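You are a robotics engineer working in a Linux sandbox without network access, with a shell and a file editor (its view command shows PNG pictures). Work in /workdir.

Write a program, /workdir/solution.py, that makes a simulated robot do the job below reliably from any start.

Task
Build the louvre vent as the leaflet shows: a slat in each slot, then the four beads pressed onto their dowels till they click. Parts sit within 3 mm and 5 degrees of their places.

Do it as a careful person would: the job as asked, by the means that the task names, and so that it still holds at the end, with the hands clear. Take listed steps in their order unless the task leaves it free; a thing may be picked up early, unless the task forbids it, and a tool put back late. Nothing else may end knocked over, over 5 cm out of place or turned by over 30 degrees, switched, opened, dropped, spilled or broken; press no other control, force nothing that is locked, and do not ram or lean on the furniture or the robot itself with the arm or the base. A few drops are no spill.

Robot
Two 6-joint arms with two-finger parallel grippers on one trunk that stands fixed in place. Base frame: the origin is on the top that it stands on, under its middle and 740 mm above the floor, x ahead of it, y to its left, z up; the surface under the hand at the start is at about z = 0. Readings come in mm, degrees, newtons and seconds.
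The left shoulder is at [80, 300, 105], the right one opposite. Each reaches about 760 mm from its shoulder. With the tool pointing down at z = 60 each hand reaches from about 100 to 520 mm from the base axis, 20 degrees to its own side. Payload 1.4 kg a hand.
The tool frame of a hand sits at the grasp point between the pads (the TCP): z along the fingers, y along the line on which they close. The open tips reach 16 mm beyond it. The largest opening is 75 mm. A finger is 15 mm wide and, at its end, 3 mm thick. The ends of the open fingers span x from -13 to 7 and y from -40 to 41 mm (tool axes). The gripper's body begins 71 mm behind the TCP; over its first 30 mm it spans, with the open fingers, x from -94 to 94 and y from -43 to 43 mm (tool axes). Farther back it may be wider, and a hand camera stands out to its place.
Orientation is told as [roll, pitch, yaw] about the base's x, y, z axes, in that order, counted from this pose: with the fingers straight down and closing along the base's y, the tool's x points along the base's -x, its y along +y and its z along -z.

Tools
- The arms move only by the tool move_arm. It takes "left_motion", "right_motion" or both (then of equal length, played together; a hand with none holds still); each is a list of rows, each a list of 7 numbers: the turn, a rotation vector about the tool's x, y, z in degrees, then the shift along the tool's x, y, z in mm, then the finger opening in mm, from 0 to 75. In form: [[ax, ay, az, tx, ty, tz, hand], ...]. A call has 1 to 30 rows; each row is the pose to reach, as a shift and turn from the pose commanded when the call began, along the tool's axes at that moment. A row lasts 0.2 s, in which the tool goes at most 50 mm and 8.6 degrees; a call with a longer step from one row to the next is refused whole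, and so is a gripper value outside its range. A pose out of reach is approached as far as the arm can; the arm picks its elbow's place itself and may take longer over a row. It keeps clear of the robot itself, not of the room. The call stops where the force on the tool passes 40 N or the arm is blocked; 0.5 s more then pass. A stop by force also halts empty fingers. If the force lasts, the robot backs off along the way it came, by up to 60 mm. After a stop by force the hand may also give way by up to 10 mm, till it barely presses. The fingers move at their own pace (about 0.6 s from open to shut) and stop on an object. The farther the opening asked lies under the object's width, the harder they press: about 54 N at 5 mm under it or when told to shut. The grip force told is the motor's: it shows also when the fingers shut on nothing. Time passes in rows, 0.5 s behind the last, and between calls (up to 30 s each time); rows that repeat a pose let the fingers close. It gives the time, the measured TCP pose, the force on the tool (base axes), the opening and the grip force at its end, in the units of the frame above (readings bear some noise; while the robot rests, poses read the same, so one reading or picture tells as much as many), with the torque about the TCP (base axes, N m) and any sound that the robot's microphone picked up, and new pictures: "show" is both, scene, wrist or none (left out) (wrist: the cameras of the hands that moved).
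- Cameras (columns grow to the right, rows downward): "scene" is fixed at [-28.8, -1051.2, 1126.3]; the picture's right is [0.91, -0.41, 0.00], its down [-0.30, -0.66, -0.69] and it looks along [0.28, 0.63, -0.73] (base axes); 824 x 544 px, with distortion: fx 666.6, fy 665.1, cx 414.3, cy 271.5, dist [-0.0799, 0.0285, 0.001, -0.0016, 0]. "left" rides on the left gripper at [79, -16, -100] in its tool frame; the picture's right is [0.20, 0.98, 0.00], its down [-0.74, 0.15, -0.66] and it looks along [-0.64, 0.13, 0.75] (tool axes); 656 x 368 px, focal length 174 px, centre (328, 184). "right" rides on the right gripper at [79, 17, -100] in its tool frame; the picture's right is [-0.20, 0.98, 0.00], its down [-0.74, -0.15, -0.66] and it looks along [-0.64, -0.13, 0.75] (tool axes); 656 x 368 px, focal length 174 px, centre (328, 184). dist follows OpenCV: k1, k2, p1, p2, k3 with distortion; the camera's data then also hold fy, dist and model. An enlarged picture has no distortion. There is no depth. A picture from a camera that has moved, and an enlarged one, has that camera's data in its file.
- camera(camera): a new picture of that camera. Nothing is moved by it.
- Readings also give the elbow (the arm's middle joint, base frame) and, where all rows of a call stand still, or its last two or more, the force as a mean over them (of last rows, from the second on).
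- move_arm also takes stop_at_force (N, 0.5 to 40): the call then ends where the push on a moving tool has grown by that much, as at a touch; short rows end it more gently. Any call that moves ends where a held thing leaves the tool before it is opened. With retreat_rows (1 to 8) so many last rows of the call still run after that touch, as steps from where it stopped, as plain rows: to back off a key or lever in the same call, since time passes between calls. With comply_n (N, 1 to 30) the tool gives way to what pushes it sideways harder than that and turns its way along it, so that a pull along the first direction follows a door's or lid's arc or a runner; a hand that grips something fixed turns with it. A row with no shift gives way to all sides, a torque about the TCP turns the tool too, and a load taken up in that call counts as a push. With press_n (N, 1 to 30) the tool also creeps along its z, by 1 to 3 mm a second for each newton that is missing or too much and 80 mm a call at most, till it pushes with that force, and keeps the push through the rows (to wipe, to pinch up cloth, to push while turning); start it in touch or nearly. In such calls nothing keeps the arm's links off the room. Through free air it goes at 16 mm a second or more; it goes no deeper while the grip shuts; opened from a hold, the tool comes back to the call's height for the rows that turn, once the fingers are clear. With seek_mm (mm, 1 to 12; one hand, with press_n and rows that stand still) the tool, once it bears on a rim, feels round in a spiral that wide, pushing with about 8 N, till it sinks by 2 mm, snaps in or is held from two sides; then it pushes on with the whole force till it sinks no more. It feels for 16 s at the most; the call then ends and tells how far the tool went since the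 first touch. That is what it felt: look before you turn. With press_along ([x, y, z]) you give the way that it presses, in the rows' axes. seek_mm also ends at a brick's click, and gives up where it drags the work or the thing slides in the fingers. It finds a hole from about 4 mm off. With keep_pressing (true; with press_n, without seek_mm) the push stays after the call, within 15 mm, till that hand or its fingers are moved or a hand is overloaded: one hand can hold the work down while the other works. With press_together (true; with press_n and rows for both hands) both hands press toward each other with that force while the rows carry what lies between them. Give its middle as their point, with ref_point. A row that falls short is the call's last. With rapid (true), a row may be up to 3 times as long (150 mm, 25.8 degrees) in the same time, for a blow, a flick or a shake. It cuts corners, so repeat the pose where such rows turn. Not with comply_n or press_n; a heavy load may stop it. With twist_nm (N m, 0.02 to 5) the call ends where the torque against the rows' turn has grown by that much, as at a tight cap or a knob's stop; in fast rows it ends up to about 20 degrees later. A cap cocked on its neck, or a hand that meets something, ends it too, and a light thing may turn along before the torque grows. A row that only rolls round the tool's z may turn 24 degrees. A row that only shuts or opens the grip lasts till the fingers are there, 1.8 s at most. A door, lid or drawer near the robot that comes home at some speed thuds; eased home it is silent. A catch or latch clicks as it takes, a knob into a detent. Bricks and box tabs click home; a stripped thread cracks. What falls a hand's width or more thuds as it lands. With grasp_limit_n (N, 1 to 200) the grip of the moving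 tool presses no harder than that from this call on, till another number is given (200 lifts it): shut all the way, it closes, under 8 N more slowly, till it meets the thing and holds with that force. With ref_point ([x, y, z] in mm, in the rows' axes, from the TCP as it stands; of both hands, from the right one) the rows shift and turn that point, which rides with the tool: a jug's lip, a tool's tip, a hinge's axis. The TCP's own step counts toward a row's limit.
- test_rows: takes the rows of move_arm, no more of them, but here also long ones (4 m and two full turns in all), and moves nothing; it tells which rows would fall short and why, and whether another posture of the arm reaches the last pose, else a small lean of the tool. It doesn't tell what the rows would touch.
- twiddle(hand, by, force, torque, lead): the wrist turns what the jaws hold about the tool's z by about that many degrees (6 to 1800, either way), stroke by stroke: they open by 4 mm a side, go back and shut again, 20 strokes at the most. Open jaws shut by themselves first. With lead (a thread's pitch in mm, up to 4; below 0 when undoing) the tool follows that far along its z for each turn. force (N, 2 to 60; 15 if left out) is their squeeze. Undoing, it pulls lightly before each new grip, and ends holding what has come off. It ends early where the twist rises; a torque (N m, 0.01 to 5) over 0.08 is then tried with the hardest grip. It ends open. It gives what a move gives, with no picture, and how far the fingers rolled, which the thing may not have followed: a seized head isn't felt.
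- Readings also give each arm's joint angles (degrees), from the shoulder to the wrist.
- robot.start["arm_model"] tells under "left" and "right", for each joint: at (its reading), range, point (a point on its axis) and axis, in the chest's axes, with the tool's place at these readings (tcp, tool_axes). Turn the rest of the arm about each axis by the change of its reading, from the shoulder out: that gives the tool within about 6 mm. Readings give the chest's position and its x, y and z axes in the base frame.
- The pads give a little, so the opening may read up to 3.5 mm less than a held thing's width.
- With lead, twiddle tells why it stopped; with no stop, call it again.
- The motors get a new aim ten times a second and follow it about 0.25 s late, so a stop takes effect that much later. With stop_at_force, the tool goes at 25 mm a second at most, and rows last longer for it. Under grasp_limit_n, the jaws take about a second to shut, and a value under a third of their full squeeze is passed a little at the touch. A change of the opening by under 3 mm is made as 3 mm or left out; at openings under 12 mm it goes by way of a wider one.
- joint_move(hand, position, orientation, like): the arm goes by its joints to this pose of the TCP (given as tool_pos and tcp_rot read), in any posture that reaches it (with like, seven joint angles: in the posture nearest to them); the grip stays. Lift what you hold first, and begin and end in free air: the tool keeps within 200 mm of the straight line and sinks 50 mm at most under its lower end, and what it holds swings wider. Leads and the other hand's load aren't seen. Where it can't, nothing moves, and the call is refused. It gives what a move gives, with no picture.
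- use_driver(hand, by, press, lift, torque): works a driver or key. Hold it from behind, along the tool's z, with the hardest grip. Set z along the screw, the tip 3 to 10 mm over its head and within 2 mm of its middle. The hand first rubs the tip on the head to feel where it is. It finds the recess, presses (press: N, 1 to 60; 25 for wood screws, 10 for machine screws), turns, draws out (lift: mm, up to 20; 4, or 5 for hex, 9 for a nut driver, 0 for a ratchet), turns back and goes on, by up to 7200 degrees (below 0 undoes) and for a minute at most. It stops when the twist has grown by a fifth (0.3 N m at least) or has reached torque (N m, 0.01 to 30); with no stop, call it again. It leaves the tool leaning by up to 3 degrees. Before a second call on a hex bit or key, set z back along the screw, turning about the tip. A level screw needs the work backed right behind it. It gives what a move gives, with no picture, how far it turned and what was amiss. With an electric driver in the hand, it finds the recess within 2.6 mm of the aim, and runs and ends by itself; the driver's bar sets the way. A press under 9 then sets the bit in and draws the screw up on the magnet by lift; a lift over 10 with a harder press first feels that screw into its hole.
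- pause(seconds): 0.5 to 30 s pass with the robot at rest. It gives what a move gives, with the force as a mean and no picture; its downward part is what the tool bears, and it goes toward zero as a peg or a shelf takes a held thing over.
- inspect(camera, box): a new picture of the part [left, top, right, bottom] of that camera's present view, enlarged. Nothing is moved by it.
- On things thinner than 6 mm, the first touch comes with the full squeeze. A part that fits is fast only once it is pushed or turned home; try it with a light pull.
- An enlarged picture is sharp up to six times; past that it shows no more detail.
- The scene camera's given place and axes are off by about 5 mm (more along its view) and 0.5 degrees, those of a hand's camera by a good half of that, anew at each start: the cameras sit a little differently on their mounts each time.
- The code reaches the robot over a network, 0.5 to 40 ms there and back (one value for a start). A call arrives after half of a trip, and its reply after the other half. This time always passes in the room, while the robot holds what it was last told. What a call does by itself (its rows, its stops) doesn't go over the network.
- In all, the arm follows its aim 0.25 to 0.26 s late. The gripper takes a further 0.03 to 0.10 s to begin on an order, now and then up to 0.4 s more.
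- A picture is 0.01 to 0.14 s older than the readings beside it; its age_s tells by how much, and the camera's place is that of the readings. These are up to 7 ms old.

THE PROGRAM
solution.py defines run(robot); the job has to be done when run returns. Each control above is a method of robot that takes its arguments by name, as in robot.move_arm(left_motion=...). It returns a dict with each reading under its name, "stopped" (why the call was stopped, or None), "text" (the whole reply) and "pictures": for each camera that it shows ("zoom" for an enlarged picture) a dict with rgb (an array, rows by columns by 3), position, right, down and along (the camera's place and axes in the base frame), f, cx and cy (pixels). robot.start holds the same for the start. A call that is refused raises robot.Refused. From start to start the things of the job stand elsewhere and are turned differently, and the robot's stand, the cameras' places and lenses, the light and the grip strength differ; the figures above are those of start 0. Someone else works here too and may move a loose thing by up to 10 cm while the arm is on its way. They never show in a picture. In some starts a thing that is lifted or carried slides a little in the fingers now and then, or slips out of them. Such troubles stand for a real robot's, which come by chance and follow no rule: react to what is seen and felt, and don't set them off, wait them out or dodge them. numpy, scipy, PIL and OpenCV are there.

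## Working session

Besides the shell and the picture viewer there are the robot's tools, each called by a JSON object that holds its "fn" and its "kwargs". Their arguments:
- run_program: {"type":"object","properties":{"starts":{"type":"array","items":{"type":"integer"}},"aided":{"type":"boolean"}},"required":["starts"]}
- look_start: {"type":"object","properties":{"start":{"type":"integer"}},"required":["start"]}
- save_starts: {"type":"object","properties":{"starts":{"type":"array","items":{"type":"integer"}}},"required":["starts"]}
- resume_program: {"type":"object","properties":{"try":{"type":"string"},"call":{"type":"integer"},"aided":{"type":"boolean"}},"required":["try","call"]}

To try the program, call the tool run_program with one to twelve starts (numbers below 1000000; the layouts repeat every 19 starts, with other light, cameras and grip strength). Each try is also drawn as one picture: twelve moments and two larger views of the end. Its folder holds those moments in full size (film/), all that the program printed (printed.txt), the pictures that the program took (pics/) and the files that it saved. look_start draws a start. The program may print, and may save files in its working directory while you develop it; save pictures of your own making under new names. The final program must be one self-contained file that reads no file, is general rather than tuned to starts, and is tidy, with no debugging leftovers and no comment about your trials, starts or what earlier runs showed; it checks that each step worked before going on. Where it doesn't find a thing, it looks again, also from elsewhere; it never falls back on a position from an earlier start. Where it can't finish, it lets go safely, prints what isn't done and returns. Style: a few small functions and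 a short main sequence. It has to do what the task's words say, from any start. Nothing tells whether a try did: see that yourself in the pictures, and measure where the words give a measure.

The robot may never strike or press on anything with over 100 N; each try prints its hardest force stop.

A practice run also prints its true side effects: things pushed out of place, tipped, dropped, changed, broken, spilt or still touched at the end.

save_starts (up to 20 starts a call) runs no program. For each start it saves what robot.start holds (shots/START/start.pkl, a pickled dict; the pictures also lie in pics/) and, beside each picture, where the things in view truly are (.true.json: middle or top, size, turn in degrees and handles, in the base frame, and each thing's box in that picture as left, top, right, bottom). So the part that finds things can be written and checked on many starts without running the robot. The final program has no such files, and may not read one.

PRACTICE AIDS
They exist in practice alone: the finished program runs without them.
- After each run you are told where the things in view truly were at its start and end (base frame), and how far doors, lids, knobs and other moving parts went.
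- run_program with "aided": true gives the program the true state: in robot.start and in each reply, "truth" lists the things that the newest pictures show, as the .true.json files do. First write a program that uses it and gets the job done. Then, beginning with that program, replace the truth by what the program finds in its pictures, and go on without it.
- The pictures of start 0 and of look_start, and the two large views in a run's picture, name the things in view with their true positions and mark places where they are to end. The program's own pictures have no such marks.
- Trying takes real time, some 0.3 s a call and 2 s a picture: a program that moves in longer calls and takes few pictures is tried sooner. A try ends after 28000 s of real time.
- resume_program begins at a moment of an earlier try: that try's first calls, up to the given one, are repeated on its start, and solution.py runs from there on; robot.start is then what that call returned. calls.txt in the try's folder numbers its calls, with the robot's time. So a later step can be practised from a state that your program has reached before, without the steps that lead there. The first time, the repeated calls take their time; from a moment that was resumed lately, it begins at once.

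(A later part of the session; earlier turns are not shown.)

```bash
cd /workdir/dev; cat p/d_kin.py p/e_arm.py p/f_plan.py
```

```text
# ---------------------------------------------------------------- arm kinematics

SHOULDER, UPPER_ARM, FOREARM, BEND, WRIST, HAND = (20, 0, 105), 264, 252.2, 13.76, 74, (43.3, 0, 166.6)
LIMITS = np.array([[-140, -88, 26, -88, -88, -118], [140, 118, 175, 88, 88, 118]])
AXES = EZ, EY, EY, EY, EX, EZ
LINKS = pose(SHOULDER), along(EZ, UPPER_ARM), along(turned(about(EY, -BEND), EZ), FOREARM), along(EZ, WRIST), pose(), pose(HAND)


def links(q):
    """The poses of the arm's links over its foot, the last being the tool's."""
    return list(itertools.accumulate((about(a, q[..., j]) @ LINKS[j] for j, a in enumerate(AXES)), np.matmul))


def joints(tool):
    """The joint angles for tool poses over the arm's foot; out of reach, the elbow is straightened past its limit."""
    wrist = apply(tool, -np.array(HAND))
    heading = np.arctan2(wrist[..., 1], wrist[..., 0])
    R = about(EZ, -np.degrees(heading)) @ tool
    pitch = np.pi - np.arctan2(R[..., 0, 2], -R[..., 2, 2])
    out = np.hypot(wrist[..., 0], wrist[..., 1]) - SHOULDER[0] - WRIST * np.sin(pitch)
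    up = wrist[..., 2] - SHOULDER[2] - WRIST * np.cos(pitch)
    fold = np.arccos(np.clip((out ** 2 + up ** 2 - UPPER_ARM ** 2 - FOREARM ** 2) / (2 * UPPER_ARM * FOREARM), -1, 1))
    lean = np.arctan2(out, up) - np.arctan2(FOREARM * np.sin(fold), UPPER_ARM + FOREARM * np.cos(fold))
    elbow = fold + np.radians(BEND)
    return np.degrees(np.stack([heading, lean, elbow, pitch - lean - elbow, -np.arcsin(R[..., 1, 2].clip(-1, 1)),
                                np.arctan2(R[..., 1, 0], R[..., 1, 1])], -1))


def leeway(q):
    return np.minimum(q - LIMITS[0], LIMITS[1] - q).min(-1)


def levers(q):
    """For each joint, the lever on which the hand's weight hangs, in metres."""
    chain = links(q)
    return np.stack([np.cross(turned(M, a), chain[-1][..., :3, 3] / 2 + chain[-2][..., :3, 3] / 2 - before[..., :3, 3])[..., 2]
                     for a, M, before in zip(AXES, chain, [pose()] + chain)], -1) / 1000


# ---------------------------------------------------------------- an arm that learns its own errors

DOWN = about(EY, 180)
FRICTION = np.array([.14, .22, .16, .62, .66, .62])  # how far each motor trails its command
PLAY = np.array([.18, .03, .03, .02, .11, .08])  # how far each link trails its motor
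QUIVER = np.array([.25, .28, .3, .65, .75, .7])
# The errors: the foot's pose, then for each joint its offset, its sag, and a rest that changes with the posture.
ERRORS = spread(10, 10, 2, .5, .5, 1, *[2] * 6, *[4] * 6, *[.2] * 6)
READING = spread(.1, .1, .1, .05, .05, .05)


class Thing:
    """A shape with its pose on the bench and the doubt about it, in its own axes."""

    def __init__(self, shape, M=pose(), doubt=READING):
        self.shape, self.pose, self.doubt = shape, M, doubt
        self.stray = False  # whether it has been lost, and so may lie anyhow

    @property
    def solids(self):
        return placed(self.pose, self.shape.solids)

    def parts(self):
        """What can be picked up here."""
        return [self]

    def give(self, part):
        pass


class Holder(Thing):
    def __init__(self, grooves):
        self.half, self.places = 21 * grooves - 5, tuple(42 * np.arange(grooves) - 21 * (grooves - 1))
        super().__init__(holder_shape(self.half, self.places))

    def parts(self):
        return [Thing(SLAT, self.pose @ pose((0, y, 28))) for y in self.places]

    def give(self, part):
        self.places = tuple(y for y in self.places if abs(y - apply(inv(self.pose), part.pose[:3, 3])[1]) > 21)
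        self.shape = holder_shape(self.half, self.places)


class Arm:
    def __init__(self, robot, side, sign):
        self.robot, self.side, self.sign = robot, side, sign
        self.foot = pose((60, 300 * sign, 0))
        self.errors, self.doubt = np.zeros(24), ERRORS
        self.motors, self.q = np.zeros((2, 6))
        self.read(robot.start)
        self.aim, self.gap = self.motors, self.opening
        self.eye = inv(self.tool()) @ View(robot.start["pictures"][side]).camera
        self.load, self.grip, self.clicks = None, None, 0

    def read(self, reply, path=()):
        """Takes in the readings; the path that led to them tells on which side of its play each link rests."""
        for aim in path:
            self.motors = self.motors.clip(aim - 1.5 * FRICTION, aim + 1.5 * FRICTION)
            self.q = self.q.clip(self.motors - PLAY, self.motors + PLAY)
        turn = Rotation.from_euler("xyz", reply[self.side + "_tcp_rot"], degrees=True).as_rotvec(degrees=True)
        self.motors = joints(inv(self.foot) @ pose(reply[self.side + "_tool_pos"], turn) @ DOWN)
        self.q = self.q.clip(self.motors - PLAY, self.motors + PLAY)
        self.opening = reply[self.side + "_opening"]

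    def bend(self, q, errors):
        return errors[..., 6:12] + errors[..., 12:18] * levers(q) + errors[..., 18:]

    def chain(self, q, errors=None):
        errors = self.errors if errors is None else errors
        return [self.foot @ untwist(errors[..., :6]) @ M for M in links(q + self.bend(q, errors))]

    def tool(self, q=None):
        """Where the tool truly is at these joint readings."""
        return self.chain(self.q if q is None else q)[-1]

    def solve(self, tool):
        true = joints(inv(self.foot @ untwist(self.errors[:6])) @ tool)
        return true - self.bend(true - self.errors[6:12], self.errors)

    def play(self, postures, gap=None, **options):
        """Moves through the postures; gives the last reply, which is that of a stop if there was one."""
        self.gap = self.gap if gap is None else gap
        path, before = [self.aim], self.q
        for q in postures:
            steps = links(np.linspace(path[-1], q, 9))[-1]
            steps = twist(inv(steps[:-1]) @ steps[1:])
            count = 8 * max(norm(steps[:, :3], axis=1).max() / 40, norm(steps[:, 3:], axis=1).max() / 7)
            path.extend(np.linspace(path[-1], q, int(count) + 2)[1:])
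        for i in range(1, len(path), 30):
            part = np.array(path[i:i + 30])
            rows = np.roll(twist(inv(links(self.aim)[-1]) @ links(part)[-1]), 3, axis=1)
            reply = self.robot.move_arm(**{self.side + "_motion": np.c_[rows, [self.gap] * len(rows)].tolist()}, **options)
            self.read(reply, () if reply["stopped"] else part)
            self.clicks += any(sound in str(reply.get("heard")) for sound in ("snap", "click"))
            fell_short = "out of reach" in reply["text"]
            self.aim = self.motors if reply["stopped"] or fell_short else part[-1]
            if reply["stopped"] or fell_short:
                break
        keep = np.r_[np.ones(18), np.full(6, np.exp(-norm(self.q - before) / 40))]
        self.errors, self.doubt = self.errors * keep, self.doubt * np.outer(keep, keep) + ERRORS * (1 - keep ** 2)
        if self.load:
            self.load.pose = self.tool() @ self.grip
            if self.opening < 1.5:
                part, self.load = self.load, None
                raise Lost(part, "slipped out of the fingers")
        if fell_short:
            raise Trouble(f"the {self.side} arm fell short")
        return reply

    def line(self, goal, speed=60):
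        """Postures that lead the tool straight toward the goal as far as it reaches, each joint led by what its friction takes."""
        start = self.tool()
        way = twist(inv(start) @ goal)
        count = int(max(norm(way[:3]), 3 * norm(way[3:])) / speed * 5) + 2
        path = self.solve(start @ untwist(np.outer(np.linspace(0, 1, count), way)))
        path = path[np.cumsum(leeway(path) < 0) == 0]
        if len(path) < 2:
            raise Trouble(f"the {self.side} arm is at the end of its reach")
        leads = itertools.accumulate(np.diff(path, axis=0), lambda lead, step: (lead + 6 * step).clip(-FRICTION - PLAY, FRICTION + PLAY),
                                     initial=self.aim - self.q)
        return (path + list(leads))[1:]

    def slide(self, goal, speed=60, gap=None, **options):
        return self.play(self.line(goal, speed), gap, **options)

    def settle(self, goal, shake=2.5):
        """Comes to rest at a goal nearby, in free air: a fading quiver takes the joints' friction out."""
        for _ in range(3):
            q = self.solve(goal)
            quiver = np.arange(shake, .55, -.18)
            self.play([q + QUIVER * size * (-1) ** i for i, size in enumerate(quiver)] + [q])
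            close = (abs(twist(inv(goal) @ self.tool())) < (1.3, 1.3, 1.3, .5, .5, .5)).all()
            self.aim = self.aim + (self.q - self.aim) * (.25 if close else .8)
            if close:
                break
        if norm(goal[:3, 3] - self.tool()[:3, 3]) > 6:
            raise Trouble(f"the {self.side} hand doesn't get there")

    def fingers(self, gap, **options):
        return self.play([self.aim] * 3, gap, **options)

    def view(self, box=(0, 0, 656, 368)):
        return View(self.robot.inspect(camera=self.side, box=list(box))["pictures"]["zoom"])

    def find_fingers(self):
        """Finds out how the camera truly sits against the fingers."""
        M = inv(self.eye)
        mount = carried(self.eye) @ spread(3, 3, 3, .35, .35, .35) @ carried(self.eye).T
        score, x, _ = locate(self.view((164, 130, 492, 314)), hand_shape(round(self.opening, 1)), M, mount, [])
        if score > .6:
            self.eye = inv(M @ untwist(x))
        return score > .6

    def hiders(self, things):
        camera = self.tool() @ self.eye
        return placed(inv(self.eye), hand_shape(round(self.opening, 1)).solids) + placed(inv(camera), [s for t in things for s in t.solids])

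    def see(self, view, thing, others, least=.45, within=np.inf):
        """Fits a thing that is not in this hand, and learns from it where the arm and the thing are.
        So large a share of it has to fit, and the picture has to tell its place along its length within so much."""
        tool = self.tool()
        to_thing = carried(inv(thing.pose) @ tool)
        effect = -to_thing @ twist(inv(tool) @ self.chain(self.q, self.errors + .01 * np.eye(24))[-1]).T / .01
        doubt = effect @ self.doubt @ effect.T + thing.doubt + to_thing @ READING @ to_thing.T
        M = inv(tool @ self.eye) @ thing.pose
        score, x, left = locate(view, thing.shape, M, doubt, self.hiders(others))
        if score < least or left[0, 0] > within ** 2:
            return 0
        gain, own = self.doubt @ effect.T @ inv(doubt), thing.doubt @ inv(doubt)
        self.errors, self.doubt = self.errors + gain @ x, self.doubt - gain @ (doubt - left) @ gain.T
        if thing.doubt.any():
            thing.pose = self.tool() @ self.eye @ M @ untwist(x)
            thing.doubt = thing.doubt - own @ (doubt - left) @ own.T
        if self.load:
            self.load.pose = self.tool() @ self.grip
        return score

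    def see_load(self, view, others):
        """Fits the thing in this hand. That it has turned or sunk between the pads has to fit better by some odds."""
        hiders, best = self.hiders(others), (.4,)
        small_moves = [(0, 2.5, .6, .6, 0), (0, 2.5, .6, 10, .1), (0, 6, 6, 10, .15)]
        for turn, slide, sink, swivel, odds in small_moves + [(turn, 6, 5, 4, .17) for turn in (-10, 10, -20, 20, -30, 30)]:
            if best[0] < .9 - 1.2 * odds:
                grip = pose(9 * EZ, turn * EY) @ along(EZ, -9) @ self.grip
                own = carried(inv(grip) @ along(EZ, 9))
                doubt = own @ spread(slide, .3, sink, .6, swivel, .3) @ own.T
                score, x, _ = locate(view, self.load.shape, inv(self.eye) @ grip, doubt, hiders)
                best = max(best, (score - odds, grip @ untwist(x)), key=lambda fit: fit[0])
        if best[1:]:
            self.grip, self.load.pose = best[1], self.tool() @ best[1]
        return bool(best[1:])

# ---------------------------------------------------------------- choosing grips and ways

FIXTURES = [np.array([[0, 0, 1, 4.]])] + [solid(grid((x - r, x + r), (y - r, y + r), (0, 170)))
                                          for x, y, r in ((0, 0, 55), (60, 300, 45), (60, -300, 45))]
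HOVER, POISE = 50, 12  # how far from a grip the hand first looks; how far over a spot it comes to rest before pressing
LAG, DETOUR = 16, 6  # how far a dragged part trails the hand's command; what a hand-over costs
# Where a part belongs, at what height over that it meets the frame, and the stages of its way in.
Seat = collections.namedtuple("Seat", "shape pose entry stages")


def hand_at(seat, grip, height, slope=0, shift=0, aside=0):
    """The tool's pose with the part's near end at a height over the way in, the part sloping and shifted toward that end."""
    end = np.sign(grip[..., 0, :1])
    corner = seat.shape.half * (end * EX - EZ)
    return seat.pose @ pose(corner + end * shift * EX + aside * EY + (seat.entry + height) * EZ, end * slope * EY) @ pose(-corner) @ inv(grip)


@functools.cache
def hand_bulk(opening, sign):
    """The hand with its camera and wrist, with a margin: its solids, and points on them."""
    wide = max(51, opening / 2 + 31)
    parts = [grid(np.linspace(-98, 15, 4), np.linspace(-wide, wide, 4), (-53, -95)), grid((-85, 0), (-42, 42), (-95, -215)),
             grid((58, 102), np.add((-22, 22), -17 * sign), (-80, -130))]
    fingers = [grid(np.linspace(back, 7, 3), np.multiply(SIDES, opening / 2 + out), [z])
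               for z, back, out in np.r_[np.linspace(*FINGER[:2], 4), np.linspace(*FINGER[1:], 3)[1:]]]
    return hand_shape(opening).solids[:4] + [solid(part) for part in parts], np.concatenate(parts + fingers)


def width_in(shape, grip):
    return 2 * shape.half[abs(grip[1, :3]).argmax()]


def gap_for(shape, grip):
    """The opening that takes the thing with some room."""
    return max(width_in(shape, grip) + 9, 18)


@functools.cache
def grips_of(shape):
    """The ways to hold a bar, as its poses in the tool's axes, and how awkward each is."""
    grips, costs = [], []
    for roll, flip, offset, tilt in grid(range(0, 360, 90), (0, 180), shape.offsets, range(-50, 51, 10)):
        half = shape.half[1 if roll % 180 else 2]
        depth = min(13, 2 * half - 1.5 - 7 * abs(np.sin(np.radians(tilt))))
        grips.append(pose((0, 0, 16), (0, tilt, 0)) @ pose((-offset, 0, half - depth)) @ DOWN @ about(EX, roll) @ about(EZ, flip))
        costs.append((tilt / 30) ** 2 + ((offset - shape.offsets[0]) / 40) ** 2 + (3 if roll % 180 else 0))
    return np.array(grips), np.array(costs)


def room(bench, arm, tools, gap, skip=(), load=False):
    """How far the hand, and with it its load if asked, stays from everything else at these tool poses."""
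    things = [t for t in bench.things if t not in skip and t is not arm.load]
    other = bench.other(arm)
    solids, points = hand_bulk(round(gap), arm.sign)
    if load and arm.load:
        points = np.r_[points, apply(arm.grip, arm.load.shape.edges["at"][::6])]
    around = FIXTURES + [s for t in things for s in t.solids]
    around += [] if other in skip else placed(other.tool(), hand_bulk(round(other.opening), other.sign)[0])
    marks = np.concatenate([apply(t.pose, t.shape.edges["at"][::7]) for t in things] + [[(0, 0, -999)]])
    shoulder, elbow = (M[:, None, :3, 3] for M in arm.chain(arm.solve(tools))[:2])
    points = apply(tools, points)
    upper_arm = shoulder + (elbow - shoulder) * (((points - shoulder) * (elbow - shoulder)).sum(-1, keepdims=True) / UPPER_ARM ** 2).clip(0, 1)
    return np.min([clearance(points, around), clearance(apply(inv(tools), marks), solids), norm(points - upper_arm, axis=-1).min(1) - 48], axis=0)


def strain(bench, arm, stations, gap, skip=()):
    """For each row of tool poses that the hand has to pass, how tight it is; infinite where it can't be done."""
    spare = leeway(arm.solve(stations)).min(1)
    cost, can = np.full(len(stations), np.inf), spare > 2
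    if can.any():
        free = room(bench, arm, stations[can, 0], gap, skip)
        cost[can] = np.where(free > .5, 4 * np.exp(-spare[can] / 6) + 4 * np.exp(-free.clip(0) / 3), np.inf)
    return cost + bench.whim * RANDOM.random(len(cost))


def picking(bench, arm, thing):
    """The cost of taking the thing up with each of its grips."""
    grips, cost = grips_of(thing.shape)
    tools = thing.pose @ inv(grips)
    cost = np.where(abs(tools[:, 2, 1]) < .75, cost, np.inf) + 3 * abs(tools[:, 2, 1])
    stations = np.stack([tools, along(EZ, 25) @ tools, tools @ along(EZ, -30)], 1)
    gaps = np.array([gap_for(thing.shape, grip) for grip in grips])
    for gap in set(gaps):
        some = (gaps == gap) & (tools[:, 2, 2] < -.4) & np.isfinite(cost)
        cost[(gaps == gap) & ~some] = np.inf
        cost[some] += strain(bench, arm, stations[some], gap, [bench.other(arm)])
    return cost


def placing(bench, arm, shape, grips, seat, skip=()):
    """The cost of putting a thing held by each grip at its seat, for each of its turns that look alike."""
    ways = (grips[:, None] @ shape.alike).reshape(-1, 4, 4)
    cost = np.full(len(ways), np.inf)
    some = (abs(ways[:, 1, 1]) > .95) & (ways[:, 2, 2] < -.4)
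    stations = np.stack([hand_at(seat, ways[some], *stage) for stage in seat.stages[::-1]], 1)
    cost[some] = strain(bench, arm, stations, 2 * shape.half[1] + 8, [bench.other(arm), *skip])
    cost += (shape is SLAT) * ((5 * ways[:, 0, 2]) ** 2 + 14 * (abs(ways[:, 0, 3] + 15) > 23))
    return cost.reshape(len(grips), -1)


def onward(bench, arm, shape, seat, skip=()):
    """The cost of placing the thing from each grip, and that of passing it to the other hand first."""
    grips, cost = grips_of(shape)
    own, other = (placing(bench, hand, shape, grips, seat, skip).min(1) for hand in (arm, bench.other(arm)))
    return own, DETOUR + cost + min((cost + other).min(), DETOUR + (cost + own).min())


def plan_pick(bench, arms, sources, seat):
    """The cheapest way to get a part for the seat: the arm, where the part is, the part and the grip."""
    best = (np.inf,)
    for arm in arms:
        rest = np.minimum(*onward(bench, arm, seat.shape, seat, sources * (len(sources) == 1)))
        for source, part in ((source, part) for source in sources for part in source.parts() if part.shape is seat.shape):
            cost = picking(bench, arm, part) + rest + norm(part.pose[:3, 3] - seat.pose[:3, 3]) / 500 - 15 * (part.stray and part.shape is SLAT)
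            best = min(best, (cost.min(), arm, source, part, grips_of(seat.shape)[0][cost.argmin()]), key=lambda plan: plan[0])
    if np.isinf(best[0]):
        raise NoGrip(f"no {seat.shape.name} can be reached")
    return best[1:]


MEETINGS = np.array([pose((x, y, z), (0, 0, yaw)) @ about(EX, roll) for x, y, z, yaw, roll in
                     grid((240, 300, 360), (-50, 0, 50), (150, 210), (-20, 0, 20, 160, 180, 200), range(0, 360, 30))])


def plan_meeting(bench, giver, seat):
    """Where the other hand can best take the giver's load, and with which grip."""
    taker, thing = bench.other(giver), giver.load
    grips, cost = grips_of(thing.shape)
    cost = cost + np.minimum(*onward(bench, taker, thing.shape, seat, [thing]))
    solids, points = hand_bulk(round(giver.opening + 12), giver.sign)
    for i, grip in enumerate(grips):
        own_solids, own_points = hand_bulk(round(gap_for(thing.shape, grip)), taker.sign)
        M = np.array([giver.grip @ inv(grip) @ along(EZ, -back) for back in (0, 20)])
        free = min(clearance(apply(M, own_points), solids + placed(giver.grip, thing.shape.solids)).min() + 2,
                   clearance(apply(inv(M), points), own_solids).min())
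        cost[i] += np.inf if free < 5 else 4 * np.exp(-free / 8)
    giving = strain(bench, giver, MEETINGS[:, None] @ inv(giver.grip) @ along(EZ, [0, -HOVER]), giver.opening + 12, [taker])
    places, best = np.argsort(giving)[:min(250, np.isfinite(giving).sum())], (np.inf,)
    for i in np.argsort(cost)[:40]:
        if cost[i] < best[0] and len(places):
            stations = MEETINGS[places, None] @ inv(grips[i]) @ along(EZ, [0, -HOVER])
            total = cost[i] + giving[places] + strain(bench, taker, stations, gap_for(thing.shape, grips[i]), [giver, thing])
            best = min(best, (total.min(), MEETINGS[places[total.argmin()]], grips[i]), key=lambda plan: plan[0])
    if np.isinf(best[0]):
        raise Trouble(f"the hands can't pass the {thing.shape.name}")
    return best[1:]


def plan_look(bench, arm, point, turn, distance):
    """A pose within reach that points the tool at a place, as near as can be to the wanted turn and distance."""
    changes = RANDOM.normal(size=(1500, 6)) * np.linspace(0, 2, 1500)[:, None]
    tools = pose(point, turn) @ about(EZ, changes[:, 2] * 50) @ pose(turn=changes[:, :3] * (20, 20, 0)) @ DOWN
    tools = tools @ pose(changes[:, 3:] * (.08, .25, 0) * distance) @ along(EZ, -distance - abs(changes[:, 5]) * 80)
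    cost = norm(changes, axis=1) + strain(bench, arm, along(EZ, [-25, 0]) @ tools[:, None], 40) + 9 * (tools[:, 2, 3] < 95)
    if np.isinf(cost.min()):
        raise Trouble("there is no place to look from")
    return tools[cost.argmin()]


def plan_touch(bench, spot, *shifts):
    """The cost, the arm and the tool pose that best bring the shut fingertips over a spot, and over it shifted."""
    yaw, tilt = grid(range(0, 360, 15), range(-40, 41, 10)).T
    tools = spot @ along(EZ, POISE) @ about(EZ, yaw) @ about(EY, tilt) @ DOWN @ along(EZ, -16)
    stations = along(spot[:3, 2], [0, 23, -POISE]) @ tools[:, None]
    costs = np.array([np.max([strain(bench, arm, M @ stations, 0, [bench.other(arm)]) for M in pose([0 * EZ, *shifts])], 0)
                      + (tilt / 15) ** 2 + norm(arm.tool() - spot) / 400 for arm in bench.arms])
    i, k = np.unravel_index(costs.argmin(), costs.shape)
    return costs.min(), bench.arms[i], tools[k]


def plan_drag(bench, part):
    """The like for dragging a part by its top to where it is easier to grip; and how far the hand then moves."""
    solids, half, plans = FIXTURES[1:] + [s for t in bench.things if t is not part for s in t.solids], part.shape.half, []
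    tops = pose(apply(part.pose, np.outer((0, -.7, .7), half * EX)) + abs(part.pose[2, 1:3]) @ half[1:] * EZ)
    top = tops[np.argmin([plan_touch(bench, top)[0] + 3 * bool(k) for k, top in enumerate(tops)])]
    for way, length in itertools.product(turned(about(EZ, range(0, 360, 45)), unit(part.pose[:3, 0] * (1, 1, 0))), (20, 50, 90)):
        moved = along(way, np.linspace(0, length, 5)) @ part.pose
        free = clearance(apply(moved, part.shape.edges["at"][::3]), solids)
        if free.min() > min(free[0] - 1, 10):
            cost, arm, tool = plan_touch(bench, top, way * (length + LAG))
            after = min(picking(bench, hand, Thing(part.shape, moved[-1])).min() for hand in bench.arms)
            cost = cost / 3 + min(after, 15) + 6 * np.exp(-free[-1] / 20) + norm((moved[-1] - arm.foot)[:3, 3]) / 50
            plans.append((cost, arm, tool, way * (length + LAG)))
    return min(plans, key=lambda plan: plan[0], default=(np.inf, None, None, None))


def plan_aside(bench, arm, near):
    """A free place on the bench to lay the load down, as near as may be to a pose."""
    shape = arm.load.shape
    rest = min(about(EX, [0, 90, 180, 270]), key=lambda roll: (roll @ inv(arm.grip))[2, 2])
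    rest = along(EZ, abs(rest[2, :3]) @ shape.half) @ rest
    x, y, yaw = grid(range(140, 560, 30), range(-600, 601, 30), range(0, 360, 30)).T
    places = along(EX, x) @ along(EY, y) @ about(EZ, yaw) @ rest
    solids = FIXTURES[1:] + [s for t in bench.things if t is not arm.load for s in t.solids]
    free = clearance(apply(places, np.linspace(-EX, EX, 9) * shape.half), solids)
    places, free = places[free > 35], free[free > 35]
    cost = strain(bench, arm, along(EZ, [2, HOVER]) @ places[:, None] @ inv(arm.grip), gap_for(shape, arm.grip))
    cost += norm(places[:, :3, 3] - near[:3, 3], axis=1) / 100 + 150 / free
    if np.isinf(cost.min(initial=np.inf)):
        raise Trouble("there is no free place on the bench")
    return places[cost.argmin()]


def plan_way(bench, arm, goal):
    """Postures from here to the goal posture, in an arch just wide enough to clear everything."""
    count = int(abs(goal - arm.q).max() / 4) + 6
    t = (1 - np.cos(np.linspace(0, np.pi, count)))[:, None] / 2
    arches = [(0, -height, -height * ahead, 0, 0, 0) for height, ahead in grid((0, 6, 14, 25, 40), (0, .6, -.6))]
    best = (-np.inf,)
    for arch in arches + list(RANDOM.normal((0, -20, 0, 0, 0, 0), 15, (60, 6))):
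        way = (arm.q + (goal - arm.q) * t + np.sin(np.pi * t) ** .7 * arch).clip(LIMITS[0] + 1, LIMITS[1] - 1)
        tools = arm.tool(way)
        free = room(bench, arm, tools, max(arm.gap, arm.opening), load=True)
        need = np.minimum(*[free[end] - 3 + .25 * norm(tools[:, :3, 3] - tools[end, :3, 3], axis=1) for end in (0, -1)])
        best = max(best, ((free - need.clip(max=22)).min(), free.min() - min(free[0], free[-1], 3), way[1:]), key=lambda plan: plan[0])
        if best[0] >= 0:
            break
    if best[1] < -3:
        raise Trouble("there is no free way")
    return best[2]
```

```bash
cd /workdir/dev; cat p/g_bench.py p/h_skills.py
```

```text
# ---------------------------------------------------------------- getting about and finding things

LYING = spread(8, 8, .3, .3, .3, 2)
LOOKOUTS = [(x, s * y) for x, y in ((250, 600), (300, 120), (480, 400), (300, 380), (480, 120)) for s in SIDES]


class Bench:
    """The arms and what is known of the things: those in place, those found elsewhere and those to be looked for."""

    def __init__(self, robot):
        self.robot, self.arms = robot, [Arm(robot, "left", 1), Arm(robot, "right", -1)]
        self.frame, self.fixed, self.loose, self.lost = None, [], [], []
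        self.whim = 0  # how much chance goes into the plans, so that one that failed isn't simply repeated

    @property
    def things(self):
        return self.fixed + self.loose

    @property
    def clicks(self):
        return sum(arm.clicks for arm in self.arms)

    def other(self, arm):
        return self.arms[arm is self.arms[0]]

    def around(self, arm, *skip):
        """All that may hide something from this arm's camera."""
        other = self.other(arm)
        return [t for t in self.things if t not in skip] + [Thing(hand_shape(round(other.opening)), other.tool())]

    def lose(self, thing):
        if thing in self.loose:
            self.loose.remove(thing)
            self.lost.append(thing)
            thing.stray = not isinstance(thing, Holder)

    def find(self, thing, M, doubt):
        thing.pose, thing.doubt = M, doubt
        self.lost.remove(thing)
        self.loose.append(thing)


def travel(bench, arm, goal, gap=None):
    """Goes to a posture or a tool pose through free air."""
    goal = arm.solve(goal) if goal.ndim > 1 else goal
    if abs(goal - arm.aim).max() > 2 and arm.play(plan_way(bench, arm, goal), gap)["stopped"]:
        raise Trouble(f"the {arm.side} arm was stopped on its way")


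def park(bench, arm):
    travel(bench, arm, np.array([85 * arm.sign, -8, 105, 78, 0, 0]))


def look_at(bench, arm, point, turn=(0, 0, 0), distance=90):
    park(bench, bench.other(arm))
    travel(bench, arm, plan_look(bench, arm, point, turn, distance), 18)


def snapshot(bench, arm):
    """A hand's picture with its camera's pose, which the frame corrects if it shows."""
    view = arm.view()
    arm.see(view, bench.frame, bench.around(arm, bench.frame), least=.6)
    return view, arm.tool() @ arm.eye


def overview(bench, place):
    """Pictures, each with its camera's pose: the scene with the arms parked, or with one hand looking down on a place."""
    pictures = []
    with contextlib.suppress(Trouble):
        if place is None:
            for arm in bench.arms:
                park(bench, arm)
        else:
            arm = bench.arms[int(place[1] < 0)]
            look_at(bench, arm, (*place, 0), (0, 0, 0), 170)
            pictures = [snapshot(bench, arm)] if bench.frame else []
    view = View(bench.robot.inspect(camera="scene", box=[0, 0, 824, 544])["pictures"]["zoom"])
    return pictures + [(view, view.camera)]


def vacant(bench, shape, M):
    """Whether no known thing already stands there."""
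    points = apply(M, shape.edges["at"][::4] * .8)[:, None]
    return (clearance(points, [s for t in bench.things for s in t.solids] + FIXTURES[1:]) < 0).mean() < .2


def sightings(bench, thing, view, camera):
    """Where in a picture the thing may be resting on the bench: for each place a score, a pose and its doubt."""
    hiders = placed(inv(camera), [s for t in bench.things for s in t.solids])
    yaws = np.degrees(np.arctan2(thing.pose[1, 0], thing.pose[0, 0])) + np.arange(-90, 90, 2.5)
    for pattern in thing.shape.patterns:
        own, rest = carried(inv(pattern.rest)), pattern.rest
        doubt = own @ spread(pattern.slack, pattern.slack, 2 + pattern.slack / 5, .4, .4, 1.5) @ own.T
        for M in [M for M in spots(view, camera, pattern, yaws) if vacant(bench, thing.shape, M @ rest)][:7]:
            score, x, _ = locate(view, thing.shape, inv(camera) @ M @ rest, doubt, hiders)
            M = M @ untwist(inv(own) @ x * (1, 1, 0, 0, 0, 1)) @ rest
            Y = apply(inv(camera) @ M, thing.shape.edges["at"])
            yield score * view.shows(Y).mean() * min(1, 1.6 * (first_hit(Y, hiders) > 1).mean()), M, own @ LYING @ own.T


def hunt(bench, part, near, *likely):
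    """Looks at a place from three sides, to find a part there however it has landed."""
    arm, shots, pictures = bench.arms[int(near[1, 3] < 0)], [], []
    for yaw in np.add((0, 70, -70), 25 * bench.whim):
        look_at(bench, arm, (*near[:2, 3], 20), (0, 0, (yaw + 105) % 210 - 105), 120)
        (view, camera), hiders = snapshot(bench, arm), arm.hiders(bench.things)
        known = np.concatenate([visible(view, t.shape, inv(camera) @ t.pose, hiders)[1] for t in bench.things])
        shots.append((view, camera, hiders))
        pictures.append((view, camera, *clues(view, known, hiders)))
    solids = FIXTURES + [s for t in bench.things for s in t.solids]
    fits = [locate_in_all(part.shape, M, shots) for M in [*likely, *landings(part.shape, near, pictures, solids)]]
    fits = [(score + .025 * M[2, 2], M) for score, M in fits if score > .6 and lies_free(part.shape, M, solids)]
    if fits:
        bench.find(part, max(fits, key=lambda fit: fit[0])[1], spread(2, 2, 2, 2, 1, 1))
    return bool(fits)


def apart(found, count):
    """The poses of the best sightings that each lie at a place of their own."""
    return [found[i][1] for i in distinct(np.array([M[:2, 3] / 80 for _, M, _ in found]), count)]


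def scan(bench, thing, pictures, visited):
    """Looks for a thing till it shows clearly: from above where it seems to be, then all over. Gives the sightings, best first."""
    found = []
    for k, picture in enumerate(pictures, 1):
        found = sorted([*found, *sightings(bench, thing, *picture)], key=lambda sighting: -sighting[0])
        if found and found[0][0] > thing.shape.sure:
            break
        hints = [M[:2, 3] for M in apart([sighting for sighting in found if sighting[0] > .4], 3)] + LOOKOUTS
        places = [place for place in hints if all(norm(np.subtract(place, old)) > 90 for old in visited)]
        if k == len(pictures) and places:
            visited.append(places[0])
            pictures += overview(bench, places[0])
    return found


def survey(bench):
    """Looks for the lost things. Those that don't show clearly get the likeliest places that the others leave."""
    pictures, visited, unsure = overview(bench, None) if bench.lost else [], [], []
    for thing in list(bench.lost):
        found = scan(bench, thing, pictures, visited)
        if found and found[0][0] > thing.shape.sure and not thing.stray:
            bench.find(thing, *found[0][1:])
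        else:
            unsure.append((thing, found))
    for thing, found in unsure:
        found = [sighting for sighting in found if vacant(bench, thing.shape, sighting[1])]
        if thing.stray:
            any(hunt(bench, thing, M, M) for M in apart(found, 4))
        elif found and found[0][0] > .7 * thing.shape.sure:
            bench.find(thing, *found[0][1:])


def search(bench, seat):
    """Looks for all that is lost. A part that has gone astray may lie in the way, so it isn't given up at once."""
    for part in [t for t in bench.lost if t.stray]:
        hunt(bench, part, part.pose, seat.pose)
    survey(bench)
    for part in bench.lost:
        if part.stray and bench.whim < 4:
            raise Trouble(f"the lost {part.shape.name} isn't found")


def calibrate(bench, arm, frame):
    """Looks at the frame from several sides, so that the arm learns where it truly is, and which way the slots slant."""
    scores = []
    for turn in itertools.islice(itertools.cycle([(0, 0, 0), (30, 0, 0), (0, -15, -70 * arm.sign), (-20, -20, 30 * arm.sign)]), 8):
        look_at(bench, arm, apply(frame.pose, (0, 50 * arm.sign, FRAME_TOP)), turn)
        view, others = arm.view(), bench.around(arm, frame)
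        if not bench.frame:
            frame.pose = max(frame.pose @ about(EZ, [0, 180]), key=lambda M: copy.copy(arm).see(view, Thing(FRAME, M, frame.doubt), others))
        scores.append(arm.see(view, frame, others, least=.6))
        bench.frame = frame if any(scores) else bench.frame
        if np.count_nonzero(scores) == 3:
            return
    raise Trouble(f"the {arm.side} hand's camera doesn't make out the frame")


def get_bearings(bench):
    """Finds the frame and the leaflet, calibrates the arms and finds the parts."""
    for arm in bench.arms:
        arm.slide(along(EZ, 15) @ arm.tool(), gap=50)
        park(bench, arm)
        any(arm.find_fingers() for _ in range(2))
    frame = Thing(FRAME)
    bench.lost = [Thing(LEAFLET), frame]
    survey(bench)
    if frame in bench.lost:
        raise Trouble("the frame is not to be seen")
    bench.fixed, bench.loose = bench.loose, []
    frame.doubt = 0 * LYING
    for arm in sorted(bench.arms, key=lambda arm: norm(arm.foot - frame.pose)):
        calibrate(bench, arm, frame)
    bench.lost = [Holder(5), Holder(4)] + [Thing(shape) for shape in (LONG_BEAD, LONG_BEAD, SHORT_BEAD, SHORT_BEAD)]
    survey(bench)


# ---------------------------------------------------------------- handling parts

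def sight(bench, arm, thing):
    """Makes sure of a thing that is about to be gripped. A bead that lies plainly on the bench has to fit well."""
    awkward = thing.stray or thing is bench.other(arm).load
    demands = (.4,) if awkward else (.6,) if isinstance(thing, Holder) else (.74, 1.1)
    if not arm.see(arm.view(), thing, bench.around(arm, thing), *demands):
        raise Lost(thing, "is not where it was")


def inspect_load(bench, arm):
    """Sees how the load sits in the hand; if that can't be told, it is laid down to be taken anew."""
    part = arm.load
    if not any(arm.see_load(arm.view(), bench.around(arm, part)) for _ in range(2)):
        set_aside(bench, arm)
        raise Lost(part, "sat badly in the hand")


def close_in(bench, arm, source, part, grip):
    """Comes at a part by sight of what it is in, and shuts the fingers on it; or else draws back."""
    def tool_at(distance):
        return source.pose @ hold @ along(EZ, -distance)
    hold, gap = inv(source.pose) @ part.pose @ inv(grip), gap_for(part.shape, grip)
    arm.slide(tool_at(26), gap=gap)
    sight(bench, arm, source)
    arm.settle(tool_at(22))
    if not arm.slide(tool_at(0), 25, stop_at_force=20)["stopped"]:
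        arm.settle(tool_at(0), 1.5)
        arm.fingers(0)
        if -4.5 < arm.opening - width_in(part.shape, grip) < 2.5:
            arm.load, arm.grip = part, grip
            return
        arm.fingers(max(gap, arm.opening + 8))
    arm.slide(tool_at(HOVER))
    raise Lost(source, "couldn't be gripped")


def let_go(arm, back):
    """Opens the fingers and draws them back."""
    arm.load = None
    arm.fingers(max(arm.opening + 11, 18))
    arm.slide(along(back, 35) @ arm.tool())


def take(bench, sources, seat):
    """Picks up a part for the seat, and gives the arm that holds it."""
    arm, source, part, grip = plan_pick(bench, bench.arms, sources, seat)
    park(bench, bench.other(arm))
    travel(bench, arm, part.pose @ inv(grip) @ along(EZ, -HOVER), gap_for(part.shape, grip))
    sight(bench, arm, source)
    arm, source, part, grip = plan_pick(bench, [arm], [source], seat)
    travel(bench, arm, part.pose @ inv(grip) @ along(EZ, -HOVER))
    close_in(bench, arm, source, part, grip)
    lift = HOVER
    if part is not source:
        source.give(part)
        bench.loose.append(part)
        lift += norm(grip[:3, 3])  # should the slat swing down in the fingers, it must not reach its groove again
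    arm.slide(along(EZ, lift) @ arm.tool())
    inspect_load(bench, arm)
    return arm


def set_aside(bench, arm, seat=None):
    """Lays the load down at a free place nearby, or toward a seat."""
    part, place = arm.load, plan_aside(bench, arm, (seat or arm.load).pose)
    travel(bench, arm, along(EZ, HOVER) @ place @ inv(arm.grip))
    arm.slide(place @ inv(arm.grip), 25, stop_at_force=15)
    let_go(arm, EZ)
    part.pose, part.doubt = place, spread(3, 3, 3, 1, 1, 1)


def hand_over(bench, giver, seat):
    """Passes the load to the other hand, and gives that arm."""
    taker, part = bench.other(giver), giver.load
    meeting, grip = plan_meeting(bench, giver, seat)
    travel(bench, giver, meeting @ inv(giver.grip))
    inspect_load(bench, giver)
    travel(bench, taker, part.pose @ inv(grip) @ along(EZ, -HOVER), gap_for(part.shape, grip))
    part.doubt = spread(4, 4, 4, 2, 2, 2)
    sight(bench, taker, part)
    close_in(bench, taker, part, part, grip)
    let_go(giver, -giver.tool()[:3, 2])
    park(bench, giver)
    inspect_load(bench, taker)
    return taker


def misfit(shape, goal, M):
    """For both ends of a part, how far they are from where the goal has them: along it, beside it and above it."""
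    ends = shape.half * [(-.8, 0, -1), (.8, 0, -1)]
    return (apply(inv(goal) @ M, ends) - ends).T


def gauge(bench, arm, goal, check_grip=False):
    """How far the load is from where this tool pose would have it."""
    view, meant = arm.view(), goal @ arm.grip
    if check_grip and not arm.see_load(view, bench.around(arm, arm.load)):
        raise Trouble(f"the {arm.load.shape.name} doesn't show in the hand")
    if not arm.see(view, bench.frame, bench.around(arm, bench.frame)):
        raise Trouble("the frame doesn't show")
    return misfit(arm.load.shape, meant, arm.load.pose)


def drops_home(arm, seat):
    """Lets the slat drop its last bit and feels whether it has gone down; if it hasn't, it is held again."""
    part, goal = arm.load, hand_at(seat, arm.grip, *seat.stages[-1])
    just_over = along(seat.pose[:3, 2], SLAT.half[2] + 5 - apply(inv(seat.pose) @ goal, 16 * EZ)[2]) @ goal
    for _ in range(2):
        arm.slide(goal, 20, stop_at_force=20)
        if misfit(SLAT, goal @ arm.grip, part.pose)[2].mean() > 10:
            break
        arm.load = None
        arm.fingers(18)
        arm.slide(just_over, 20)
        arm.fingers(0)
        if arm.opening < 1.5:
            return True
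        arm.load = part


def slot_in(bench, arm, seat):
    """Dips the slat's near end into its slot, leans it on the slot's end, then works the other end in."""
    dip, slope, shift = seat.stages[1]
    for height, allowed in zip((13, 7, 4, 3.5, 3, 2.5), (0, 0, 1.2, 1.2, 1.4, 1.8)):
        goal = hand_at(seat, arm.grip, height, slope, shift)
        arm.slide(goal, 20)
        if (abs(gauge(bench, arm, goal)).T < allowed * np.array([1.5, 1, 2])).all():
            stages = [(height, slope, shift) for height in (1, -1, -3.5, dip)] + [(dip, slope / k, 1.8) for k in (1, 2, 4)]
            for stage in stages + [(dip, .7, 3, 1.5), (dip, 0, 3, -1.5), (dip - 3, 0, 0)]:
                arm.slide(hand_at(seat, arm.grip, *stage), 15, stop_at_force=25)
            return drops_home(arm, seat)


def peg_on(bench, arm, seat):
    """Brings the bead to rest just over its dowels, then wiggles it onto them."""
    wiggle = 1.5
    for height, allowed in zip((10, 4, 4, 4, 4, 4, 4, 4), (0, .8, .8, 1, 1.2, 1.5, 1.5, 1.5)):
        goal = hand_at(seat, arm.grip, height)
        arm.slide(goal, 20)
        arm.settle(goal)
        if norm(gauge(bench, arm, goal, True)[:2], axis=0).max() < allowed:
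            stages = [(-1.5 - k / 4, 0, *turned(about(EZ, 150 * k), min(k, wiggle) * EX)[:2]) for k in range(9)]
            for stage in stages + seat.stages[-1:]:
                goal = hand_at(seat, arm.grip, *stage)
                arm.slide(goal, 15, stop_at_force=25)
            if abs(gauge(bench, arm, goal, True)).max() < 4.5:
                return True
            wiggle += 1


def offer(bench, arm, seat):
    """Lines the load up with its seat by sight, and lowers it in; or else draws it back."""
    park(bench, bench.other(arm))
    travel(bench, arm, hand_at(seat, arm.grip, *seat.stages[0]) @ along(EY, -10 * arm.sign))
    gauge(bench, arm, arm.tool(), True)
    try:
        if not (slot_in if seat.shape is SLAT else peg_on)(bench, arm, seat):
            raise Trouble(f"the {seat.shape.name} didn't go in")
    except Trouble:
        height = apply(inv(seat.pose), (arm.tool() @ arm.grip)[:3, 3])[2]
        arm.slide(along(seat.pose[:3, 2], seat.entry + 35 - height) @ arm.tool(), 30)
        raise


def heights_in(bench, part, seat):
    """Looks at a part that was let go, and tells how far its ends stand above the seat."""
    arm = min(bench.arms, key=lambda arm: norm((arm.tool() - seat.pose)[:3, 3]))
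    from_aside = (seat.shape is SHORT_BEAD) * 90 * np.sign((seat.pose - arm.foot)[1, 3])
    look_at(bench, arm, seat.pose[:3, 3], (0, 0, from_aside), 75)
    view = arm.view()
    part.pose, part.doubt = seat.pose @ along(EZ, 2), spread(1.5, 1, 7, 2, 2, .7)
    arm.see(view, bench.frame, bench.around(arm, bench.frame))
    if not arm.see(view, part, bench.around(arm, part)):
        raise Lost(part, "is not in its seat")
    off = misfit(seat.shape, seat.pose, part.pose)
    if abs(off[:2]).max() > 3.5 or off[2].max() > seat.entry - 5:
        raise Lost(part, "lies beside its seat")
    return off[2]


@contextlib.contextmanager
def fingertips_at(bench, arm, tool):
    """Brings the shut fingertips to rest at a tool pose, and afterwards lifts them."""
    park(bench, bench.other(arm))
    travel(bench, arm, along(EZ, 25) @ tool, 0)
    arm.see(arm.view(), bench.frame, bench.around(arm, bench.frame))
    arm.slide(tool, 25, stop_at_force=20)
    arm.settle(tool, 1.5)
    yield
    arm.slide(along(EZ, 25) @ arm.tool() @ along(EZ, -POISE))


def press(bench, spot, give, force):
    """Presses on a spot, against its z, that should give way by so much."""
    cost, arm, tool = plan_touch(bench, spot)
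    if np.isinf(cost):
        raise Trouble("no hand can press there")
    with fingertips_at(bench, arm, tool):
        arm.slide(along(spot[:3, 2], -POISE - give - .7 * force) @ tool, 10, stop_at_force=force)


def drag(bench, part):
    """Bears lightly on a part that can't be gripped where it lies, and draws it to a better place."""
    cost, arm, tool, shift = plan_drag(bench, part)
    if np.isfinite(cost):
        with fingertips_at(bench, arm, tool):
            arm.play(arm.solve(along(shift, np.linspace(0, 1, 12)) @ along(EZ, -POISE - 9) @ tool), stop_at_force=25)
        part.pose = pose(shift - LAG * unit(shift)) @ part.pose


def drive_home(bench, part, seat, clicks):
    """Presses a bead till it clicks, and a slat if it has stuck on its way down."""
    for force in 25, 32, 38, None:
        heights = heights_in(bench, part, seat)
        if heights.max() < 2.8 if seat.shape is SLAT else bench.clicks > clicks:
            return
        if force and seat.shape is SLAT:
            press(bench, part.pose @ pose((30 * np.sign(heights[1] - heights[0]), 0, 18)), heights.mean(), force / 2)
        elif force:
            press(bench, seat.pose @ along(EZ, 7), 1, force)
    raise Lost(part, "doesn't go home")
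```

```bash
cd /workdir/dev; cat p/i_main.py; cat exp4.py dbg.py
```

```text
# ---------------------------------------------------------------- the job

LEAN = pose((0, .25, .6), (1.9, 0, 0))  # how a slat settles in its slots


def seats_in(frame):
    """All places to be filled, in the leaflet's order. A stage is a height, a slope and a shift."""
    slots = [frame @ pose((0, y, FRAME_TOP), (SLANT, 0, 0)) @ along(EZ, -24.4) for y in SLOT_YS]
    return ([Seat(SLAT, M, 42.4, [(25, 0, -30), (-7.5, 6, -2.5), (-32,)]) for M in slots]
            + [Seat(LONG_BEAD, frame @ pose((s * 76.5, 0, 46), (0, 0, 90)), 10, [(25,), (-6,)]) for s in (1, -1)]
            + [Seat(SHORT_BEAD, frame @ pose((0, s * 177, 46)), 10, [(25,), (-6,)]) for s in SIDES])


def in_the_way(bench):
    """The loose parts that lie on the frame or in it."""
    parts = [t for t in bench.loose if not isinstance(t, Holder)]
    axes = [apply(inv(bench.frame.pose) @ t.pose, np.linspace(-EX, EX, 9) * t.shape.half) for t in parts]
    return [t for t, axis in zip(parts, axes) if (abs(axis[:, :2]) < (95, 195)).all(1).any()]


def lies_in(seat, part):
    return part.shape is seat.shape and any(abs(misfit(part.shape, seat.pose, part.pose @ M)).max() < 3 for M in part.shape.alike)


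def fetch(bench, sources, seat):
    """Picks up a part from one of the sources; if there is no grip to be had, one is moved and looked for anew."""
    if not sources:
        raise Trouble(f"no {seat.shape.name} is to be found")
    with contextlib.suppress(NoGrip):
        return take(bench, sources, seat)
    source = sources[RANDOM.integers(len(sources))]
    if source.shape is seat.shape:
        drag(bench, source)
    raise Lost(source, "can't be gripped where it is")


def pick_for(bench, seat):
    """Clears the frame of other parts, and gives an arm that holds a part for the seat."""
    for part in in_the_way(bench):
        if part.shape is not seat.shape:
            set_aside(bench, fetch(bench, [part], Seat(part.shape, part.pose, 60, [(0,)])))
    return fetch(bench, in_the_way(bench) or [t for t in bench.loose if any(part.shape is seat.shape for part in t.parts())], seat)


def regrip(bench, arm, seat):
    """Passes the load from hand to hand till one holds it so that it can go into the seat, and gives that arm."""
    for patience in 3, 6, 100:
        costs = placing(bench, arm, seat.shape, arm.grip[None], seat)[0]
        if costs.min() < onward(bench, arm, seat.shape, seat)[1].min() + patience:
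            arm.grip = arm.grip @ seat.shape.alike[costs.argmin()]
            return arm
        if patience < 100:
            arm = hand_over(bench, arm, seat)
    set_aside(bench, arm, seat)
    raise Trouble(f"no hand gets a fit grip on the {seat.shape.name}")


def resume(bench, seat):
    """Gives the arm that still holds a part for the seat, if one does.
    Now and then a slat gets a new grip, and a bead is laid down to be looked at anew."""
    for arm in bench.arms:
        if part := arm.load:
            arm.fingers(0)
            if part.shape is not seat.shape or part.shape is not SLAT and bench.whim % 3 == 0:
                set_aside(bench, arm)
                return bench.lose(part)
            inspect_load(bench, arm)
            return hand_over(bench, arm, seat) if part.shape is SLAT and bench.whim % 2 else arm


def fit(bench, seat, clicks):
    """One attempt at filling a seat, from wherever the last one left off."""
    arm = resume(bench, seat)
    if not arm:
        search(bench, seat)
    part = None if arm else next((t for t in bench.loose if lies_in(seat, t)), None)
    if not part:
        arm = regrip(bench, arm or pick_for(bench, seat), seat)
        part = arm.load
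        offer(bench, arm, seat)
        let_go(arm, seat.pose[:3, 2])
    drive_home(bench, part, seat, clicks)
    bench.loose.remove(part)
    bench.frame.shape = bench.frame.shape.plus(part.shape, inv(bench.frame.pose) @ seat.pose @ (LEAN if part.shape is SLAT else pose()))


def fill(bench, seat, attempts=10):
    clicks = bench.clicks
    for attempt in range(attempts):
        bench.whim = attempt
        try:
            return fit(bench, seat, clicks)
        except (Trouble, bench.robot.Refused) as trouble:
            if attempt == attempts - 1:
                raise
            print("Trying again:", trouble)
            if isinstance(trouble, Lost) and not any(arm.load is trouble.thing for arm in bench.arms):
                bench.lose(trouble.thing)


def wind_up(bench):
    """Lays down what is still held, and takes the hands away."""
    for arm in bench.arms:
        for step in (set_aside,) * bool(arm.load) + (park,):
            try:
                step(bench, arm)
            except (Trouble, bench.robot.Refused) as trouble:
                print(f"The {arm.side} arm stays where it is:", trouble)


def run(robot):
    bench, to_do = Bench(robot), [f"slat {k}" for k in range(1, 10)] + [f"{size} bead {k}" for size in ("long", "short") for k in (1, 2)]
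    try:
        get_bearings(bench)
        for seat in seats_in(bench.frame.pose):
            fill(bench, seat)
            to_do.pop(0)
    except (Trouble, robot.Refused) as trouble:
        print(f"Stopped, as {trouble}. Not done:", ", ".join(to_do))
    wind_up(bench)
import os; os.environ['OMP_NUM_THREADS']='1'
import sys; sys.path.insert(0,'/workdir/dev')
from hook import *
cv2.setNumThreads(1)
S=build()
def run(robot):
    R,st=hook(S,robot); S.print=lambda *a:(S.log('PRINT',*a),print(f"c{st['calls']}",*a))
    gb=S.get_bearings
    def g(b): gb(b); S.log('FOUND',[(t.shape.name,np.round(S.twist(t.pose)[[0,1,5]]).astype(int).tolist()) for t in b.things],[t.shape.name for t in b.lost])
    S.get_bearings=g
    try: S.run(R)
    except Exception as e:
        if not isinstance(e,S.Trouble): S.log(traceback.format_exc()[-900:])
        print('FAIL',e)
    print(st['calls'],round(time.time()-st['t0']))
import sys,pickle,time,glob,os
sys.path.insert(0,'/workdir/dev')
import cv2,numpy as np
np.set_printoptions(precision=2,suppress=True,linewidth=170)
def source(upto='z'): return ''.join(open(f).read() for f in sorted(glob.glob('/workdir/dev/p/*.py')) if os.path.basename(f)[0]<=upto)
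def build(upto='z'):
    import types; m=types.ModuleType('sol'); src=source(upto); fn=f'/tmp/sol_{os.getpid()}.py'; open(fn,'w').write(src); exec(compile(src,fn,'exec'),m.__dict__); return m
def load(f): return pickle.load(open(f,'rb'))
def mont(ims,cols,out,size=None):
    if size: ims=[cv2.resize(i,size,interpolation=cv2.INTER_AREA) for i in ims]
    h=max(i.shape[0] for i in ims); w=max(i.shape[1] for i in ims)
    rows=(len(ims)+cols-1)//cols; M=np.zeros((rows*h,cols*w,3),np.uint8)
    for k,i in enumerate(ims): M[k//cols*h:k//cols*h+i.shape[0],k%cols*w:k%cols*w+i.shape[1]]=i
    cv2.imwrite(out if '/' in out else '/workdir/v/'+out,M[...,::-1])
def draw(S,view,items,hiders=(),k=1,gamma=.75,text=None,r=10):
    im=cv2.resize((255*(view.rgb/255)**gamma).astype('u1'),None,fx=k,fy=k,interpolation=cv2.INTER_CUBIC)
    for (shape,M),col in zip(items,[(255,0,255),(0,255,255),(255,255,0),(0,0,255)]*5):
        for u in S.visible(view,shape,M,list(hiders))[1]: cv2.circle(im,(int(u[0]*k*16-8),int(u[1]*k*16-8)),r,col,-1,cv2.LINE_AA,4)
    if text: cv2.putText(im,text,(4,im.shape[0]-6),0,.5,(255,255,0),1,cv2.LINE_AA)
    return im
```

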